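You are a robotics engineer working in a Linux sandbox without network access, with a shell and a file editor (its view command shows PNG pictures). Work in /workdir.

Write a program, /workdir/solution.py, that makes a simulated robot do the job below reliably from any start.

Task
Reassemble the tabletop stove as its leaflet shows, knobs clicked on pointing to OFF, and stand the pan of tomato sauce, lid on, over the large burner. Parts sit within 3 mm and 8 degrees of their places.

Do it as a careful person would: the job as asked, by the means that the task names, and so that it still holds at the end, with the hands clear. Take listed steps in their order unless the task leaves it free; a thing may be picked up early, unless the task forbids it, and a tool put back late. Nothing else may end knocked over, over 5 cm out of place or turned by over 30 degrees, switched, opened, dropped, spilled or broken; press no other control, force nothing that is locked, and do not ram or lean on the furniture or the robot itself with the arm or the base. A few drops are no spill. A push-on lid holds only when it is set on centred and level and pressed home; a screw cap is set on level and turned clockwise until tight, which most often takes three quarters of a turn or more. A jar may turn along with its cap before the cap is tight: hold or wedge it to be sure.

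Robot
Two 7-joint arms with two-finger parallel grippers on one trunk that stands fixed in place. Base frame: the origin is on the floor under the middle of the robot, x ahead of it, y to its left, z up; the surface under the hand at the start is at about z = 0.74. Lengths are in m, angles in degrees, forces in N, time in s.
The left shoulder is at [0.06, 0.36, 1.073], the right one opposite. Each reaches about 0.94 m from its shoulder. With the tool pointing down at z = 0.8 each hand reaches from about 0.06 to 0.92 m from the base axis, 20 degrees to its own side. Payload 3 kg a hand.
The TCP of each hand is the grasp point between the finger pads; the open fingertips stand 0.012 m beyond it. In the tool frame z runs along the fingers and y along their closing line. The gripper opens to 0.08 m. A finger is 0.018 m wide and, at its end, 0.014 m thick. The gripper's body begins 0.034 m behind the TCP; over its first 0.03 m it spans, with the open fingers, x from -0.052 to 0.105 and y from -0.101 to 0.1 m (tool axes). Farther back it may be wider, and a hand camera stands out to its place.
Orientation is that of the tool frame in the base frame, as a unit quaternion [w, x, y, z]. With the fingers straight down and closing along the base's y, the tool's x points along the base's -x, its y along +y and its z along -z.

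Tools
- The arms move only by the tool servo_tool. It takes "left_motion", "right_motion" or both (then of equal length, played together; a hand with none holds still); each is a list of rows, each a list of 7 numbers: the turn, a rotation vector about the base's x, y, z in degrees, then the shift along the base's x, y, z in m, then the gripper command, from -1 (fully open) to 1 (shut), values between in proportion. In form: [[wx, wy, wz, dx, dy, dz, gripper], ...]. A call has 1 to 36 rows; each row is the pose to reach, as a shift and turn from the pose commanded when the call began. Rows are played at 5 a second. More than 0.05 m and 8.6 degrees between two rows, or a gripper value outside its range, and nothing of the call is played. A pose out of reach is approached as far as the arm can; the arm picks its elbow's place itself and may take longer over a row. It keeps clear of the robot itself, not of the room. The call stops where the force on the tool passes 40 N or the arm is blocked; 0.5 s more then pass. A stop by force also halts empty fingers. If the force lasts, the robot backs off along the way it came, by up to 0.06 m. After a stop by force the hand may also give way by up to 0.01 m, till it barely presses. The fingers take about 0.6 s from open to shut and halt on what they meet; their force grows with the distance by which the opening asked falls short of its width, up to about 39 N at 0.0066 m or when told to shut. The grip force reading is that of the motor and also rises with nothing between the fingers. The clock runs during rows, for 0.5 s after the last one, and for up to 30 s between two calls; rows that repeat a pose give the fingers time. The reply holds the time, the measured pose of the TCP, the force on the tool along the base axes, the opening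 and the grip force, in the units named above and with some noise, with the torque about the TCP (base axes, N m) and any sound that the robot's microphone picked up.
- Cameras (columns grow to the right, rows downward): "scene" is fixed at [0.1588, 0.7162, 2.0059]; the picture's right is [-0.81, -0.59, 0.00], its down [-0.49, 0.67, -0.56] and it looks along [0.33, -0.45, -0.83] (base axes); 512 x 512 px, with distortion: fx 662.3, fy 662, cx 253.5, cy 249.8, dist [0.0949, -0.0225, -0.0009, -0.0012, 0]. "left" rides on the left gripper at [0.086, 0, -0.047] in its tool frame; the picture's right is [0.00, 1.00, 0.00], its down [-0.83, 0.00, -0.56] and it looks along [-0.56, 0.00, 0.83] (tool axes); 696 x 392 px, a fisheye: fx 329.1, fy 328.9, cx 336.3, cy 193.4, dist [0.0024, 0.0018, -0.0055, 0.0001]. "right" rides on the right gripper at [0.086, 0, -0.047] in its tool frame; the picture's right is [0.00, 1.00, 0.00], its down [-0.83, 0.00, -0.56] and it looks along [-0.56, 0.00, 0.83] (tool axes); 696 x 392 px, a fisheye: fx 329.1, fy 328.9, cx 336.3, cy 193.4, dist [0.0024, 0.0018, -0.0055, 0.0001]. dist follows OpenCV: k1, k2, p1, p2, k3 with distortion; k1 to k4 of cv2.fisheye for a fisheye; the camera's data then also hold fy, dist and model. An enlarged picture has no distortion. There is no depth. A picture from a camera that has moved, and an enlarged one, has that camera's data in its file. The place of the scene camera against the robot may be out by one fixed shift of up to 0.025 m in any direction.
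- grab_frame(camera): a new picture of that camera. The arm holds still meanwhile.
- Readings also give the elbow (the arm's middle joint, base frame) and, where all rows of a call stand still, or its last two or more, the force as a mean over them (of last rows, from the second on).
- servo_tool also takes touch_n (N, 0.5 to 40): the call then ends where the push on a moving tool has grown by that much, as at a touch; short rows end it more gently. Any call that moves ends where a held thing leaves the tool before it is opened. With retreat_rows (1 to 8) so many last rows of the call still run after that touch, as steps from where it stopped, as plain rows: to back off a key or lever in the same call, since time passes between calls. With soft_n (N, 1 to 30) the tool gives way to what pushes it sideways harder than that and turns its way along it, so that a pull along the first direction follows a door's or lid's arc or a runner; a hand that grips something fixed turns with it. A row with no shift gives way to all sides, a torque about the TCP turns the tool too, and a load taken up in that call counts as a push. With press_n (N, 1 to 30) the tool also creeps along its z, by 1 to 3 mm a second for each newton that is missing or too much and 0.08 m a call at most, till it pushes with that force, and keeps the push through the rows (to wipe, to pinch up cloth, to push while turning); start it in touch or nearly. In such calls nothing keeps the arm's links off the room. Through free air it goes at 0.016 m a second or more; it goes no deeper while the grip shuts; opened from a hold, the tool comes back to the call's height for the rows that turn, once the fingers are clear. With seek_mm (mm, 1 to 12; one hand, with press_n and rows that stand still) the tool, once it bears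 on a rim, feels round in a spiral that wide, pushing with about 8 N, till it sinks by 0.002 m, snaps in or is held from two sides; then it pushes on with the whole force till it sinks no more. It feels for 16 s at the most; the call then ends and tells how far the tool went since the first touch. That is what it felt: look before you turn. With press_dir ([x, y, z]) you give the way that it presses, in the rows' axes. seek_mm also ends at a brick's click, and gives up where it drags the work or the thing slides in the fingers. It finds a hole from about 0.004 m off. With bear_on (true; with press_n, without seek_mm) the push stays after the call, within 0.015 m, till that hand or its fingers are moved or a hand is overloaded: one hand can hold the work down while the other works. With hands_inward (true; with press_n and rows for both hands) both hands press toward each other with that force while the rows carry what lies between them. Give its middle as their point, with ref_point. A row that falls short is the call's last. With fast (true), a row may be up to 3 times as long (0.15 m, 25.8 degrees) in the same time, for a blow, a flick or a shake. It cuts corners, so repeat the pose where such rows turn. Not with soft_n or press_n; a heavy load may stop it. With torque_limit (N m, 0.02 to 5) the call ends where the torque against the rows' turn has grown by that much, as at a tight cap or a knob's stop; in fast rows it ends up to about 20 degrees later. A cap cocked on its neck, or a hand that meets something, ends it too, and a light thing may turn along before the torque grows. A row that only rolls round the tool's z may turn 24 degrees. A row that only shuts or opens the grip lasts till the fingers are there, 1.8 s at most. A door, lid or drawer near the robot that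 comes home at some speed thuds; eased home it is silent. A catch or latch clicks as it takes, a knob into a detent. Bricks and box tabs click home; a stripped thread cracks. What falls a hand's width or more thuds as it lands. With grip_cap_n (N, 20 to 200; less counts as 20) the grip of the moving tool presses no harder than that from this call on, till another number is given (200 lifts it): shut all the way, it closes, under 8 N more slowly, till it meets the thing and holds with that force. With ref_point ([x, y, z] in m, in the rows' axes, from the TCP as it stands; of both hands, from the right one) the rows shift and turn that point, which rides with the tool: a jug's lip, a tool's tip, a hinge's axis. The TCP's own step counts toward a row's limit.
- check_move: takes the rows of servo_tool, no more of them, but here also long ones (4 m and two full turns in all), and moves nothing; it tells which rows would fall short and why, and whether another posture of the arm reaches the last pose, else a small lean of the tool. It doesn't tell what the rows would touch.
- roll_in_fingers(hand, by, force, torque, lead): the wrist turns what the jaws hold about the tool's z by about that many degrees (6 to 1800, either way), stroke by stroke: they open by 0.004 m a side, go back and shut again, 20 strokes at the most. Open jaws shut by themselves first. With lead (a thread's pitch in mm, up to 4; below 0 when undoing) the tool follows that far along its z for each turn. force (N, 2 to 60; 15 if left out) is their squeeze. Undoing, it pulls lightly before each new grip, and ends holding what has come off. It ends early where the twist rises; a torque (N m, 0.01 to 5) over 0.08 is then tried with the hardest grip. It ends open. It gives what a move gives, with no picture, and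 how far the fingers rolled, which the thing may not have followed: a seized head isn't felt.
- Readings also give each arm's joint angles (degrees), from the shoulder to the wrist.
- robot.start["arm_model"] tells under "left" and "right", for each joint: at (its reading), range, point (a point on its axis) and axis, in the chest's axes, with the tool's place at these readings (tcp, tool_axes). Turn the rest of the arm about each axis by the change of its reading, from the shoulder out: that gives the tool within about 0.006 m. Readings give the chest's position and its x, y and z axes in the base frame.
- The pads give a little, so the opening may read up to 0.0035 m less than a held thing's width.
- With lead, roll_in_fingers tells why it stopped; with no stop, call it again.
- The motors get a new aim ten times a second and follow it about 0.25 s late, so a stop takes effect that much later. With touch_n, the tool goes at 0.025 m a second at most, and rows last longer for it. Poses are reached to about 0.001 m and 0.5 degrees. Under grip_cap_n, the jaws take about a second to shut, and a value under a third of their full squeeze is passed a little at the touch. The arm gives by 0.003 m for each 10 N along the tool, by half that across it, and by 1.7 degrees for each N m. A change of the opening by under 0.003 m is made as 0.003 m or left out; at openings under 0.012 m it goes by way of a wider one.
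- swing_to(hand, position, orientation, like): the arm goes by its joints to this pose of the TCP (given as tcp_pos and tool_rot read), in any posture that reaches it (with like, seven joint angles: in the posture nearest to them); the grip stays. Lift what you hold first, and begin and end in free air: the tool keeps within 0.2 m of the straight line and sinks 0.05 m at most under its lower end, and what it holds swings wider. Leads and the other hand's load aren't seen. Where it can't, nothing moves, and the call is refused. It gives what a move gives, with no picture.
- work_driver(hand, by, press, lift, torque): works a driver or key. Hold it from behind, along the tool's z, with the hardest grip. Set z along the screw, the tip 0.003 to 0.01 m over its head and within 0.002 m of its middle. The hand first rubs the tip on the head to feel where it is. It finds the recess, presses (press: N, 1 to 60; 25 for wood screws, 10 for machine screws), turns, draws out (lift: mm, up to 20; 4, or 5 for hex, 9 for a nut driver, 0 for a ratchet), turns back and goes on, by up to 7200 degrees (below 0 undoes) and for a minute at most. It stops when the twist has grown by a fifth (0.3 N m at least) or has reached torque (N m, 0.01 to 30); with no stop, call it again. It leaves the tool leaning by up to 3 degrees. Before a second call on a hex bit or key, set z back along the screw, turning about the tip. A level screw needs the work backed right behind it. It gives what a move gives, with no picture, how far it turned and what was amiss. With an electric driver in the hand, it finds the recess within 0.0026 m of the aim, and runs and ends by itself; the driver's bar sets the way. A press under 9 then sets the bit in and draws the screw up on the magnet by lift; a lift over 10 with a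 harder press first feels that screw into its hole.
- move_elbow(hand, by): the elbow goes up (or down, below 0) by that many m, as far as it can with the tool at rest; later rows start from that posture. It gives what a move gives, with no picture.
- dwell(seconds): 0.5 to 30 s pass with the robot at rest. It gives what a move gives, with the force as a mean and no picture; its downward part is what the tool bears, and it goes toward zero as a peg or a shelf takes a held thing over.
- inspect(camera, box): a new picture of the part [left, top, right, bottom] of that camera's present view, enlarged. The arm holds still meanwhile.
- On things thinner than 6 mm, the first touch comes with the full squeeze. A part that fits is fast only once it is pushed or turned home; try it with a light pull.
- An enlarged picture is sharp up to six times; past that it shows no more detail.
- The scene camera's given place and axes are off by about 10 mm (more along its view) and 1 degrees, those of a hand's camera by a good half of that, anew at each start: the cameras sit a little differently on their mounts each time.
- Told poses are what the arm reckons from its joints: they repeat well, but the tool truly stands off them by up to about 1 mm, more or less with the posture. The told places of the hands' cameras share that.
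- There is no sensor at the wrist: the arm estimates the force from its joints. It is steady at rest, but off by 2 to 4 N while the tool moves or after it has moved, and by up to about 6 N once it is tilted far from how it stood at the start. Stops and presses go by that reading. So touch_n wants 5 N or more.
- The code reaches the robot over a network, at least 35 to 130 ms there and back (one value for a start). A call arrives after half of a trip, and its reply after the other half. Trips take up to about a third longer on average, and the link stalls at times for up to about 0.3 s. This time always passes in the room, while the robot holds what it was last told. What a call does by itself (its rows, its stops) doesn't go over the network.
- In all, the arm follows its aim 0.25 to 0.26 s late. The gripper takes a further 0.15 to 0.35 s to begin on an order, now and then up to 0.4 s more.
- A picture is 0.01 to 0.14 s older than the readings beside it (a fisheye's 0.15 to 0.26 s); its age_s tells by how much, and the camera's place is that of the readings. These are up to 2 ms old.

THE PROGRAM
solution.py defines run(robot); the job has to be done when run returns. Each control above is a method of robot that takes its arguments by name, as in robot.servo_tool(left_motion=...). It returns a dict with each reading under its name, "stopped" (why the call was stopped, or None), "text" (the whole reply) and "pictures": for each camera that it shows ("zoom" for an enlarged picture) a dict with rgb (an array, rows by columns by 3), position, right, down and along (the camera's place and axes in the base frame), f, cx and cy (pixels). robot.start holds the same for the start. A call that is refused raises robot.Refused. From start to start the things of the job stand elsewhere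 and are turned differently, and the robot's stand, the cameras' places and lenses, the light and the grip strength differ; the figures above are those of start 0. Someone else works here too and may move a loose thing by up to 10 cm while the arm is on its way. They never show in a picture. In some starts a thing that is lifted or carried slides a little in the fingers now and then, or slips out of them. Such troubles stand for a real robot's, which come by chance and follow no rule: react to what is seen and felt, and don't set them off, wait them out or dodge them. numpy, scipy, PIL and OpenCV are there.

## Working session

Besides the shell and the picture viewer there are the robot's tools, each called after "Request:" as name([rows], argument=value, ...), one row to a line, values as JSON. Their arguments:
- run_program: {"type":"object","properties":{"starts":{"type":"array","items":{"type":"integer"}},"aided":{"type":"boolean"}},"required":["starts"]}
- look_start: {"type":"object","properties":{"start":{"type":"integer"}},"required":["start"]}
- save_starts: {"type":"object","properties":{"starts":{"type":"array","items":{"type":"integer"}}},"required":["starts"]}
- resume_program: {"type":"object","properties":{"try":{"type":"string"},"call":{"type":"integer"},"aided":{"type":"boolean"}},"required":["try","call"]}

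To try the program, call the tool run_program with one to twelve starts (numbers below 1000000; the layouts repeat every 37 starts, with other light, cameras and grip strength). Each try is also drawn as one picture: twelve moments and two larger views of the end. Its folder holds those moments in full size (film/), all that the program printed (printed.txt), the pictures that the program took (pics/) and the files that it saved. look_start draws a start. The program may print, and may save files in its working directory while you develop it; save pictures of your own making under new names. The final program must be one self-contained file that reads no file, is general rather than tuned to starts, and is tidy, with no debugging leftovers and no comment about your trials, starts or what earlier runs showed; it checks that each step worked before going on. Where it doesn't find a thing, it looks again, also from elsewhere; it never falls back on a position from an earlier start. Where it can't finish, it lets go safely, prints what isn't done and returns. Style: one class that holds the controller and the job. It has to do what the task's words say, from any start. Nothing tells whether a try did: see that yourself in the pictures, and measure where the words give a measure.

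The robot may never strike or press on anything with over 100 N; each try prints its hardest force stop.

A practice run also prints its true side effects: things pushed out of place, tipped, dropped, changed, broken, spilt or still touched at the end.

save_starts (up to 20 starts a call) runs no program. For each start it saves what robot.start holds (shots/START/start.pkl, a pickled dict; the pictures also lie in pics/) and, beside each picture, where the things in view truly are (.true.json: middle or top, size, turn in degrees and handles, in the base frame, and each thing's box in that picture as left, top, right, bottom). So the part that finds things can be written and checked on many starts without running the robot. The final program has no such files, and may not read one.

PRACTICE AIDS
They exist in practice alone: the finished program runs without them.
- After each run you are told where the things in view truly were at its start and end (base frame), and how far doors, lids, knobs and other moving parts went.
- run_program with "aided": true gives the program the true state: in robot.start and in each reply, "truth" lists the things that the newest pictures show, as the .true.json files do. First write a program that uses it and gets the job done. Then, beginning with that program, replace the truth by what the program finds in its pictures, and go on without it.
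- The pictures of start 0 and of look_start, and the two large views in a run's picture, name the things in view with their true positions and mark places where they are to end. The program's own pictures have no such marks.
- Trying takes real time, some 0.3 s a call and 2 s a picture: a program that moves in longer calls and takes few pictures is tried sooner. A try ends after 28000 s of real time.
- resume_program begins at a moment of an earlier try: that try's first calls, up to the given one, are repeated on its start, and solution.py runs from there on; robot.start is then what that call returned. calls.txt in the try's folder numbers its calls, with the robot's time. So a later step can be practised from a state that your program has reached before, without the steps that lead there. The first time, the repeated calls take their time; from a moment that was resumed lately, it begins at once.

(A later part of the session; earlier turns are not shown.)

Request:
run_program(starts=[231,232,233,234,235], aided=true)

```text
start 231: the program ran to its end; ended at 743 s after 352 calls; force stops 0; side effects: none; picture: runs/026_start231/film.png
truly, at the start (base frame, m): tabletop stove middle [0.617, -0.117, 0.779], turned -86.0 degrees; mixer tube middle [0.707, 0.178, 0.755], turned -86.0 degrees; large burner crown middle [0.707, 0.343, 0.749], turned -71.0 degrees; large flame cap middle [0.79, -0.141, 0.745], turned -81.0 degrees; pan stand middle [0.546, 0.197, 0.766], turned -79.0 degrees; mixer tube middle [0.764, 0.065, 0.755], turned -101.0 degrees; medium burner crown middle [0.857, 0.316, 0.749], turned -119.0 degrees; medium flame cap middle [0.797, -0.229, 0.745], turned -86.0 degrees; pan stand middle [0.803, 0.202, 0.766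], turned -91.0 degrees; mixer tube middle [0.773, -0.03, 0.755], turned -98.0 degrees; small burner crown middle [0.721, 0.432, 0.749], turned -44.0 degrees; small flame cap middle [0.786, -0.335, 0.745], turned -100.0 degrees; pan stand middle [0.582, 0.409, 0.766], turned -83.0 degrees; small sauce pan middle [0.865, -0.517, 0.762], turned -110.0 degrees; pan lid middle [0.671, -0.436, 0.759], turned -90.0 degrees; control knob middle [0.492, -0.414, 0.752], turned -92.0 degrees
truly, at the end (base frame, m): tabletop stove middle [0.617, -0.117, 0.779], turned -86.0 degrees; mixer tube middle [0.645, -0.115, 0.809], turned -87.0 degrees; large burner crown middle [0.707, 0.343, 0.749], turned -71.0 degrees; large flame cap middle [0.79, -0.141, 0.745], turned -81.0 degrees; pan stand middle [0.546, 0.197, 0.766], turned -79.0 degrees; mixer tube middle [0.657, -0.26, 0.809], turned 173.0 degrees; medium burner crown middle [0.857, 0.316, 0.749], turned -119.0 degrees; medium flame cap middle [0.797, -0.229, 0.745], turned -86.0 degrees; pan stand middle [0.803, 0.202, 0.766], turned -91.0 degrees; mixer tube middle [0.634, 0.03, 0.809], turned -94.0 degrees; small burner crown middle [0.721, 0.432, 0.749], turned -44.0 degrees; small flame cap middle [0.786, -0.335, 0.745], turned -100.0 degrees; pan stand middle [0.582, 0.409, 0.766], turned -83.0 degrees; small sauce pan middle [0.865, -0.517, 0.762], turned -110.0 degrees; pan lid middle [0.671, -0.436, 0.759], turned -90.0 degrees; control knob middle [0.492, -0.414, 0.752], turned -92.0 degrees
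Setback: toppled.
Setback: toppled.
Setback: the tube does not go into its place.
Setback: toppled.
Not done. Still to be fitted: large crown, medium crown, small crown, large cap, medium cap, small cap, knob, knob, knob, stand, stand, stand, pan, lid.

start 232: the program ran to its end; ended at 697 s after 307 calls; force stops 0; side effects: none; picture: runs/026_start232/film.png
truly, at the start (base frame, m): tabletop stove middle [0.614, -0.115, 0.779], turned -91.0 degrees; mixer tube middle [0.708, 0.18, 0.755], turned -97.0 degrees; large burner crown middle [0.712, 0.341, 0.749], turned -102.0 degrees; large flame cap middle [0.79, -0.116, 0.745], turned -94.0 degrees; pan stand middle [0.587, 0.205, 0.766], turned -69.0 degrees; mixer tube middle [0.762, 0.027, 0.755], turned -116.0 degrees; medium burner crown middle [0.861, 0.355, 0.749], turned -152.0 degrees; medium flame cap middle [0.8, -0.212, 0.745], turned -96.0 degrees; pan stand middle [0.813, 0.19, 0.766], turned -97.0 degrees; mixer tube middle [0.815, 0.023, 0.755], turned -57.0 degrees; small burner crown middle [0.706, 0.442, 0.749], turned -44.0 degrees; small flame cap middle [0.777, -0.283, 0.745], turned -104.0 degrees; pan stand middle [0.534, 0.4, 0.766], turned -102.0 degrees; small sauce pan middle [0.856, -0.509, 0.762], turned -97.0 degrees; pan lid middle [0.672, -0.443, 0.759], turned -92.0 degrees; control knob middle [0.452, -0.326, 0.752], turned -72.0 degrees
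truly, at the end (base frame, m): tabletop stove middle [0.614, -0.115, 0.779], turned -91.0 degrees; mixer tube middle [0.642, -0.115, 0.809], turned -4.0 degrees; large burner crown middle [0.712, 0.341, 0.749], turned -102.0 degrees; large flame cap middle [0.79, -0.116, 0.745], turned -94.0 degrees; pan stand middle [0.587, 0.205, 0.766], turned -69.0 degrees; mixer tube middle [0.643, 0.031, 0.809], turned -116.0 degrees; medium burner crown middle [0.861, 0.355, 0.749], turned -152.0 degrees; medium flame cap middle [0.462, 0.079, 0.745], turned -56.0 degrees; pan stand middle [0.813, 0.19, 0.766], turned -97.0 degrees; mixer tube middle [0.64, -0.26, 0.809], turned 96.0 degrees; small burner crown middle [0.706, 0.442, 0.749], turned -44.0 degrees; small flame cap middle [0.777, -0.283, 0.745], turned -104.0 degrees; pan stand middle [0.534, 0.4, 0.766], turned -102.0 degrees; small sauce pan middle [0.856, -0.509, 0.762], turned -97.0 degrees; pan lid middle [0.672, -0.443, 0.759], turned -92.0 degrees; control knob middle [0.47, -0.27, 0.752], turned -99.0 degrees
Setback: toppled.
Setback: toppled.
Setback: toppled.
Setback: something has been moved.
Not done. Still to be fitted: large crown, medium crown, small crown, large cap, medium cap, small cap, knob, knob, knob, stand, stand, stand, pan, lid.

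start 233: the program ran to its end; ended at 609 s after 279 calls; force stops 1, the hardest at 40 N; side effects: none; picture: runs/026_start233/film.png
truly, at the start (base frame, m): tabletop stove middle [0.59, -0.104, 0.779], turned -86.0 degrees; mixer tube middle [0.743, 0.076, 0.755], turned -89.0 degrees; large burner crown middle [0.666, 0.375, 0.749], turned -77.0 degrees; large flame cap middle [0.787, -0.136, 0.745], turned -92.0 degrees; pan stand middle [0.613, 0.209, 0.766], turned -86.0 degrees; mixer tube middle [0.818, 0.052, 0.755], turned -105.0 degrees; medium burner crown middle [0.898, 0.336, 0.749], turned -100.0 degrees; medium flame cap middle [0.777, -0.221, 0.745], turned -97.0 degrees; pan stand middle [0.84, 0.196, 0.766], turned -116.0 degrees; mixer tube middle [0.829, -0.023, 0.755], turned -123.0 degrees; small burner crown middle [0.801, 0.333, 0.749], turned 1.0 degrees; small flame cap middle [0.809, -0.338, 0.745], turned -89.0 degrees; pan stand middle [0.535, 0.356, 0.766], turned -83.0 degrees; small sauce pan middle [0.849, -0.516, 0.762], turned -93.0 degrees; pan lid middle [0.677, -0.45, 0.759], turned -90.0 degrees; control knob middle [0.566, -0.376, 0.752], turned -54.0 degrees
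truly, at the end (base frame, m): tabletop stove middle [0.59, -0.104, 0.779], turned -86.0 degrees; mixer tube middle [0.619, -0.102, 0.809], turned -22.0 degrees; large burner crown middle [0.666, 0.375, 0.749], turned -77.0 degrees; large flame cap middle [0.787, -0.136, 0.745], turned -92.0 degrees; pan stand middle [0.613, 0.209, 0.766], turned -86.0 degrees; mixer tube middle [0.63, -0.246, 0.809], turned -65.0 degrees; medium burner crown middle [0.898, 0.336, 0.749], turned -100.0 degrees; medium flame cap middle [0.777, -0.221, 0.745], turned -97.0 degrees; pan stand middle [0.84, 0.196, 0.766], turned -116.0 degrees; mixer tube middle [0.607, 0.043, 0.809], turned 99.0 degrees; small burner crown middle [0.801, 0.333, 0.749], turned 1.0 degrees; small flame cap middle [0.809, -0.338, 0.745], turned -89.0 degrees; pan stand middle [0.535, 0.356, 0.766], turned -83.0 degrees; small sauce pan middle [0.849, -0.516, 0.762], turned -93.0 degrees; pan lid middle [0.677, -0.45, 0.759], turned -90.0 degrees; control knob middle [0.566, -0.376, 0.752], turned -54.0 degrees
Setback: toppled.
Setback: toppled.
Setback: toppled.
Not done. Still to be fitted: large crown, medium crown, small crown, large cap, medium cap, small cap, knob, knob, knob, stand, stand, stand, pan, lid.

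start 234: the program ran to its end; ended at 672 s after 306 calls; force stops 0; side effects: none; picture: runs/026_start234/film.png
truly, at the start (base frame, m): tabletop stove middle [0.594, -0.1, 0.779], turned -91.0 degrees; mixer tube middle [0.842, -0.022, 0.755], turned -90.0 degrees; large burner crown middle [0.68, 0.311, 0.749], turned -66.0 degrees; large flame cap middle [0.794, -0.107, 0.745], turned -70.0 degrees; pan stand middle [0.527, 0.212, 0.766], turned -103.0 degrees; mixer tube middle [0.759, 0.062, 0.755], turned -105.0 degrees; medium burner crown middle [0.888, 0.337, 0.749], turned -135.0 degrees; medium flame cap middle [0.783, -0.196, 0.745], turned -75.0 degrees; pan stand middle [0.824, 0.204, 0.766], turned -81.0 degrees; mixer tube middle [0.777, 0.004, 0.755], turned -125.0 degrees; small burner crown middle [0.739, 0.392, 0.749], turned 0.0 degrees; small flame cap middle [0.795, -0.293, 0.745], turned -76.0 degrees; pan stand middle [0.521, 0.384, 0.766], turned -65.0 degrees; small sauce pan middle [0.877, -0.497, 0.762], turned -115.0 degrees; pan lid middle [0.671, -0.463, 0.759], turned -90.0 degrees; control knob middle [0.423, -0.297, 0.752], turned -102.0 degrees
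truly, at the end (base frame, m): tabletop stove middle [0.594, -0.1, 0.779], turned -91.0 degrees; mixer tube middle [0.625, 0.044, 0.809], turned 123.0 degrees; large burner crown middle [0.68, 0.311, 0.749], turned -66.0 degrees; large flame cap middle [0.794, -0.107, 0.745], turned -70.0 degrees; pan stand middle [0.527, 0.212, 0.766], turned -103.0 degrees; mixer tube middle [0.619, -0.246, 0.809], turned -146.0 degrees; medium burner crown middle [0.888, 0.337, 0.749], turned -135.0 degrees; medium flame cap middle [0.783, -0.196, 0.745], turned -75.0 degrees; pan stand middle [0.824, 0.204, 0.766], turned -81.0 degrees; mixer tube middle [0.623, -0.101, 0.809], turned -126.0 degrees; small burner crown middle [0.739, 0.392, 0.749], turned 0.0 degrees; small flame cap middle [0.795, -0.293, 0.745], turned -76.0 degrees; pan stand middle [0.521, 0.384, 0.766], turned -65.0 degrees; small sauce pan middle [0.877, -0.497, 0.762], turned -115.0 degrees; pan lid middle [0.671, -0.463, 0.759], turned -90.0 degrees; control knob middle [0.423, -0.297, 0.752], turned -102.0 degrees
Setback: toppled.
Setback: toppled.
Setback: toppled.
Not done. Still to be fitted: large crown, medium crown, small crown, large cap, medium cap, small cap, knob, knob, knob, stand, stand, stand, pan, lid.

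start 235: the program ran to its end; ended at 2176 s after 782 calls; force stops 0; side effects: hb tube2 on the floor; picture: runs/026_start235/film.png
truly, at the start (base frame, m): tabletop stove middle [0.606, -0.095, 0.779], turned -91.0 degrees; mixer tube middle [0.783, -0.048, 0.755], turned -75.0 degrees; large burner crown middle [0.726, 0.343, 0.749], turned -70.0 degrees; large flame cap middle [0.791, -0.124, 0.745], turned -103.0 degrees; pan stand middle [0.54, 0.213, 0.766], turned -89.0 degrees; mixer tube middle [0.801, 0.09, 0.755], turned -56.0 degrees; medium burner crown middle [0.821, 0.343, 0.749], turned -125.0 degrees; medium flame cap middle [0.788, -0.233, 0.745], turned -105.0 degrees; pan stand middle [0.816, 0.22, 0.766], turned -84.0 degrees; mixer tube middle [0.741, 0.083, 0.755], turned -99.0 degrees; small burner crown middle [0.732, 0.426, 0.749], turned -44.0 degrees; small flame cap middle [0.757, -0.302, 0.745], turned -87.0 degrees; pan stand middle [0.561, 0.392, 0.766], turned -61.0 degrees; small sauce pan middle [0.875, -0.495, 0.762], turned -108.0 degrees; pan lid middle [0.677, -0.45, 0.759], turned -90.0 degrees; control knob middle [0.557, -0.384, 0.752], turned -93.0 degrees
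truly, at the end (base frame, m): tabletop stove middle [0.606, -0.095, 0.779], turned -91.0 degrees; mixer tube middle [0.631, -0.24, 0.809], turned -77.0 degrees; large burner crown middle [0.726, 0.343, 0.749], turned -70.0 degrees; large flame cap middle [0.791, -0.124, 0.745], turned -103.0 degrees; pan stand middle [0.54, 0.213, 0.766], turned -89.0 degrees; mixer tube middle [0.635, -0.095, 0.809], turned -77.0 degrees; medium burner crown middle [0.821, 0.343, 0.749], turned -125.0 degrees; medium flame cap middle [0.788, -0.233, 0.745], turned -105.0 degrees; pan stand middle [0.816, 0.22, 0.766], turned -84.0 degrees; small burner crown middle [0.417, 0.337, 0.749], turned -44.0 degrees; small flame cap middle [0.757, -0.302, 0.745], turned -87.0 degrees; pan stand middle [0.561, 0.392, 0.766], turned -61.0 degrees; small sauce pan middle [0.875, -0.495, 0.762], turned -108.0 degrees; pan lid middle [0.677, -0.45, 0.759], turned -90.0 degrees; control knob middle [0.518, -0.305, 0.802], turned -180.0 degrees; control knob middle [0.501, -0.456, 0.752], turned -116.0 degrees
Setback: toppled.
Setback: toppled.
Setback: cannot find the tube.
Setback: toppled.
Setback: something has been moved.
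Setback: cannot find the tube.
Setback: cannot find the tube.
Setback: there is no way to carry the tube.
Setback: something has been moved.
Setback: something is in the way of the tube.
Not done. Still to be fitted: tube, large crown, medium crown, small crown, large cap, medium cap, small cap, knob, knob, knob, stand, stand, stand, pan, lid.
```

```bash
cd /workdir; ls; ls src dev bak; wc -l src/*; cat runs/026_start233/dbg.txt | head -150
```

```text
bak
dev
pics
runs
shots
solution.py
src
start0
view
bak:
src_1500
src_1530
v3
v4
v5_src
v6_src
v7_src
v8_src

dev:
ba.py
base.py
build.sh
calls.py
cam.py
cmd.py
conv.py
e1.py
ed.py
feet.pkl
founds.py
geo1.py
geo2.py
geo3.py
geo4.py
grips.py
holds.py
ins.py
jams.py
knobz.py
lib.py
logwrap.py
mk_clut.py
mont.py
mount1_left.pkl
mount1_right.pkl
mountref1_left.pkl
mountref1_right.pkl
pic.py
replay.py
shape.py
slides.py
slips.py
state.py
stats.py
sum.py
t_20.py
t_20b.py
t_20c.py
t_210.py
t_ba.py
t_cal.py
t_cal2.py
t_check.py
t_clut.py
t_counter.py
t_find.py
t_fit.py
t_fp.py
t_hold.py
t_ik.py
t_loc.py
t_loc2.py
t_loc3.py
t_lying.py
t_mem.py
t_pan.py
t_plan.py
t_plan2.py
t_prof.py
t_puts.py
t_puts2.py
t_route.py
t_shape.py
t_shape2.py
t_smoke.py
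t_stove.py
t_swing.py
t_turn.py
t_view.py
t_views.py
trace.py
truth.py
wind.py

src:
a_geometry.py
b_vision.py
c_room.py
d_find.py
e_plan.py
f_job.py
  292 src/a_geometry.py
  198 src/b_vision.py
   82 src/c_room.py
  218 src/d_find.py
  161 src/e_plan.py
  778 src/f_job.py
 1729 total
[21] right calibrated [ 590.3 -104.   790.     4.3    0. ] 0.49 [0.88, 0.87, 0.86, 0.86, 0.86, 0.88]
[40] left calibrated [ 590.6 -104.2  790.     4.4    0. ] 0.58 [0.84, 0.81, 0.85, 0.81, 0.8, 0.81]
[40] found knob [ 447.3 -489.7  738.8   64.1    0. ] 0.94 0.7
[40] found knob [ 505.8 -409.9  739.   -20.8    0. ] 0.91 0.69
[40] found knob [ 566.5 -376.   739.2   35.8    0. ] 0.92 0.68
[40] found lid [ 677.1 -450.1  740.2    0.     0. ] 0.87 0.67
[40] found small cap [ 809.6 -338.   739.9    0.     0. ] 0.9 0.66
[40] found large cap [ 787.5 -135.7  740.    -0.     0. ] 0.9 0.64
[40] found medium cap [ 776.9 -220.4  739.9    0.     0. ] 0.89 0.62
[40] found tube [743.2  75.8 740.5  -0.    0. ] 0.75 0.48
[40] found tube [829.8 -23.2 740.    0.    0. ] 0.69 0.4
[40] found stand [613.2 209.3 740.5   4.5   0. ] 0.91 0.4
[40] found tube [818.9  52.  740.4  -0.    0. ] 0.68 0.39
[40] found stand [534.7 356.  740.9   6.7   0. ] 0.9 0.39
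[40] found stand [840.5 196.5 740.5  64.2   0. ] 0.88 0.37
[40] found large crown [669.9 375.4 740.2  12.8   0. ] 0.73 0.31
[40] found small crown [800.8 337.4 739.9  89.9   0. ] 0.69 0.31
[40] found pan [ 852.7 -461.   739.9  -93.3    0. ] 0.66 0.28
[40] found medium crown [902.5 335.  740.   -9.3   0. ] 0.71 0.24
[40] 86s tube [743.2  75.8 740.    0.    0. ] -> place left [-160.    4.    0.] [   0.618   -0.102    0.821 -155.566    4.       0.   ] 1.2
[43]    above [742.5  76.  739.5  -0.    0. ] 0.84 81 
[44]    short -0.1 off [-0.2  0.7] push -0.1
[45]    close [742.7  76.3 739.9   0.    0. ] 0.91 81 off [-0.3  0.6  0.5]
[47]    gap 0.0132 of 0.014
[51] TOPPLE [ 570.8    0.5  864.2 -112.    42. ]
[51] TROUBLE toppled
[61] located tube [562.  -19.6 795.9  67.7  80.8] 0.79
[61]    still tube False [ 0.  0. -0.] 0.1 0.78 244
[61] clear tube [562.  -19.6 795.9  67.7  80.8] 10.0
[61] 154s tube [562.  -19.6 795.9  67.7  80.8] -> away left [-112.  -17.    0.] [   0.487    0.078    0.815 -130.      64.       0.   ] 10.0
[63]    above [561.  -20.7 795.3  67.5  80.8] 0.72 81 
[64]    short 0.4 off [ 0.4 -0.2] push -2.4
[65]    close [561.4 -20.3 795.6  68.2  80.6] 0.8 74 off [-0.4 -0.5  0.2]
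[66]    gap 0.0129 of 0.014
[71]    hold [ 0.4  0.3 -0.8] [0.3 1.3 0.8] 0.67 85
[73]    short -0.7 off [ 0.7 -0.5] push 3.5
[76] clear tube [494.4  85.3 790.   50.    0. ] 0.5
[76] 191s tube [494.4  85.3 790.   50.    0. ] -> away left [170.  -0.   0.] [  0.4     0.16    0.766 170.     -0.      0.   ] 0.5
[78]    above [492.2  84.6 789.1  50.    0. ] 0.81 81 
[79]    short 0.6 off [ 0.5 -0.3] push 1.5
[80]    close [492.5  84.3 789.7  50.    0. ] 0.86 81 off [0.1 0.  0. ]
[81]    gap 0.0132 of 0.014
[85]    hold [-0.  -0.2  0.1] [ 0.   0.3 -0. ] 0.86 55
[87]    short -0.2 off [ 0.5 -0.3] push 3.8
[90] 217s tube [400.6 159.6 740.   50.    0. ] -> place left [150.  -0.   0.] [  0.618  -0.102   0.82  154.434  -0.      0.   ] 1.3
[92]    above [400.3 159.8 738.9  50.    0. ] 0.8 81 
[93]    short -0.0 off [-0.   0.7] push 1.0
[94]    close [400.9 159.7 740.   50.    0.1] 0.89 80 off [-0.9  0.4  1.1]
[96]    gap 0.0132 of 0.014
[100]    hold [ 0.1 -0.2 -0.2] [ 0.7 -0.  -0.1] 0.84 53
[100]    base [ 0.1 -0.1 -0.3] 0.74 280
[102]    hold [-0.2 -0.   0.1] [ 0.2  0.6 -0. ] 0.79 53
[102]    base [-0.1 -0.1  0.1] 0.7 489
[104]    short 0.1 off [0.3 0.5] push 4.7
[108]    base [-0.1  0.2 -0.1] 0.7 259
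[108]    CHECK tube [ 0.5 -0.4 -0.1] [-0.5 -0.1  0. ] 0.83 61
[108] 245s tube [818.9  52.  740.    0.    0. ] -> place left [150.  16.   0.] [  0.629  -0.246   0.822 154.292  16.022   0.012] 1.9
[111]    above [818.3  52.1 739.6   0.    0. ] 0.84 81 
[112]    short 0.3 off [0.4 0.1] push 0.1
[113]    close [818.4  51.9 739.7   0.    0.1] 0.95 81 off [ 0.1  0.3 -0.2]
[114]    gap 0.0132 of 0.014
[119] TOPPLE [ 829.8  123.7  819.5 -129.9   42. ]
[119] TROUBLE toppled
[129] located tube [814.6  78.5 746.6 120.7  88.4] 0.83
[129]    still stand False [-0.2 -0.3  0.3] 0.1 0.91 1339
[129]    still tube False [-0.   0.  -0.3] 0.1 0.83 214
[129]    still tube False [-0.3 -0.6  0. ] 0.6 0.87 245
[129] clear tube [814.6  78.5 746.9 120.7  88.4] 9.8
[129] 288s tube [814.6  78.5 746.9 120.7  88.4] -> away left [-149.   14.   -2.] [  0.404   0.18    0.754 180.    -26.      0.   ] 9.8
[131]    above [800.1 104.2 747.5 -60.   91.6] 0.84 50 
[132]    short 0.7 off [ 0.1 -0.3] push 2.1
[133]    close [800.3 104.3 747.4 -60.9  91.6] 0.92 50 off [ 0.1 -0.4 -0.8]
[135]    gap 0.0297 of 0.0292
[140]    hold [ 0.2 -0.3 -0.3] [ 0.2 -0.4  0.7] 0.97 40
[142]    ! the force on the tool passed its limit at 40  None
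[142]    short 0.4 off [-0.2 -0.2] push 0.3
[145] clear tube [399.7 194.3 747.    0.   90. ] 11.0
[145] 330s tube [399.7 194.3 747.    0.   90. ] -> away right [90. 40.  0.] [  0.525  -0.316   0.807 100.    -50.      0.   ] 11.0
[150]    above [ 403.8  164.2  746.9 -177.6   90. ] 0.81 82 turned
[151]    short -0.5 off [ 0.6 -0.1] push -0.8
[152]    close [ 403.6  164.4  747.6 -178.9   90. ] 0.83 81 off [-0.6  0.5  1.1]
[154]    gap 0.0129 of 0.014
[159]    hold [ 0.   0.  -1.3] [-0.  -3.4  0.3] 0.82 52
[161]    short 0.4 off [-0.6  0.7] push 4.8
[164] clear tube [ 522.7 -306.   789.9  140.     0. ] 0.5
[164] 371s tube [ 522.7 -306.   789.9  140.     0. ] -> away right [160.  -0.   0.] [  0.4    -0.28    0.766 160.     -0.      0.   ] 0.5
[165] unwind [-106.4, 11.3, 137.0, 126.4, -8.5, 62.1, 35.0]
[166]     to [3.4, -8.9, 24.3, 126.5, 4.1, 61.8, 25.2]
[168]    above [ 522.2 -306.5  789.2  140.     0. ] 0.87 81 
[169]    short -0.2 off [ 0.1 -0.4] push -0.4
[170]    close [ 522.7 -307.3  789.5  140.     0. ] 0.93 81 off [-0.5  0.2  0.5]
[171]    gap 0.0132 of 0.014
[175]    hold [-0.4  0.1  0.4] [-0. -0. -0.] 0.93 52
[177]    short -0.1 off [-0.1  0.5] push 2.8
[180] 407s tube [ 400.  -279.5  740.   140.     0. ] -> place right [-30.  -0.   0.] [  0.629  -0.247   0.82  -25.708  -0.022  -0.012] 1.2
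[183]    above [ 400.2 -279.7  739.3  140.     0. ] 0.83 81 
[184]    short -0.1 off [0.3 0.1] push 1.4
[185]    close [ 399.9 -279.2  740.2  140.     0.1] 0.93 81 off [-0.7  0.1  1. ]
[187]    gap 0.0129 of 0.014
[191]    hold [0.1 0.1 0. ] [ 0.1 -0.4  0. ] 0.94 52
[191]    base [-0.2  0.4  0.1] 0.87 261
[193]    hold [-0.1 -0.   0.1] [ 0.   0.2 -0. ] 0.92 52
[193]    base [0.1 0.  0.1] 0.73 486
[195]    short 0.2 off [0.3 0.2] push 1.3
[199]    base [-0.1 -0.  -0. ] 0.84 238
[199]    CHECK tube [-0.1 -0.4  0.1] [ 0.2 -0.  -0. ] 0.9 61
[199] 440s tube [829.8 -23.2 740.   -0.    0. ] -> place right [-150.   20.    0.] [  0.607   0.043   0.823 144.222  20.014  -0.006] 2.3
[203]    above [829.3 -23.2 739.5  -0.    0. ] 0.8 81 
[204]    short -0.2 off [-0.2 -0.4] push 1.9
[205]    close [829.2 -23.4 740.1   0.    0.1] 0.92 81 off [-0.5 -0.2  0.6]
[206]    gap 0.0132 of 0.014
[212] TOPPLE [741.4 -43.6 800.  -71.6  42. ]
[212] TROUBLE toppled
[221] located tube [725.    3.6 746.8 109.   90. ] 0.88
[221]    still large cap False [-0.1  0.  -0.1] 0.7 0.95 330
[221]    still tube False [-0.   0.  -0.2] 0.1 0.86 246
[221]    still tube True [-0.1  0.  -0. ] 0.7 0.86 159
[221] clear tube [725.    3.6 747.  109.   90. ] 13.3
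[221] 491s tube [725.    3.6 747.  109.   90. ] -> away right [109. -20.  10.] [  0.49    0.097   0.815 110.     70.      0.   ] 13.3
[223]    above [724.7   3.9 746.2 109.3  90. ] 0.91 81 
[224]    short 1.4 off [-0.3  0.5] push 1.9
[225]    close [724.8   3.  746.9 109.1  90. ] 0.94 83 off [-1.5 -0.  -0.1]
[227]    gap 0.0125 of 0.014
[232]    hold [-0.2  0.  -0.5] [ 0.  -1.2  0.6] 0.58 50
[234]    short 1.0 off [ 0.5 -0.3] push 5.6
[238] clear tube [494.6  86.4 790.1 -60.    0. ] 0.5
[238] 536s tube [494.6  86.4 790.1 -60.    0. ] -> away left [170.  -0.   0.] [  0.4     0.      0.766 170.     -0.      0.   ] 0.5
[243]    above [494.1  86.6 789.1 -60.    0. ] 0.81 81 
[244]    short -0.5 off [-0.5 -0.4] push 1.6
[245]    close [494.3  86.4 789.7 -60.    0. ] 0.88 78 off [-0.7 -0.4  1.1]
[247]    gap 0.0132 of 0.014
[251]    hold [-0.2 -0.2  0.3] [-0.3 -0.2 -0. ] 0.88 54
[253]    ! the force on the tool changed by as much as w None
[253]    short -0.3 off [1.  0.2] push 0.1
[256] 573s tube [401.1   0.1 740.  -60.    0. ] -> place left [170.  -0.   0.] [  0.608   0.043   0.82  174.222   0.015   0.002] 1.2
[258]    above [400.3   0.6 739.  -60.    0. ] 0.81 81 
[259]    short -0.1 off [-0.1  0.3] push 1.1
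[260]    close [400.9   0.3 739.8 -60.    0. ] 0.88 81 off [-0.8  0.4  0.9]
[262]    gap 0.0132 of 0.014
[266]    hold [ 0.  -0.2 -0.9] [ 0.2  0.1 -0. ] 0.82 54
[266]    base [-0.1 -0.3 -0.3] 0.83 269
[268]    hold [ 0.1  0.  -0.1] [0.1 0.9 0. ] 0.79 55
[268]    base [ 0. -0.  0.] 0.82 486
[270]    short 0.2 off [0.3 0.5] push 3.7
[274]    base [-0.2 -0.   0.1] 0.75 276
[274]    CHECK tube [-0.5  0.1 -0.2] [ 0.  -0.3 -0. ] 0.84 62
[279] peak MB 453 cpu 120
```

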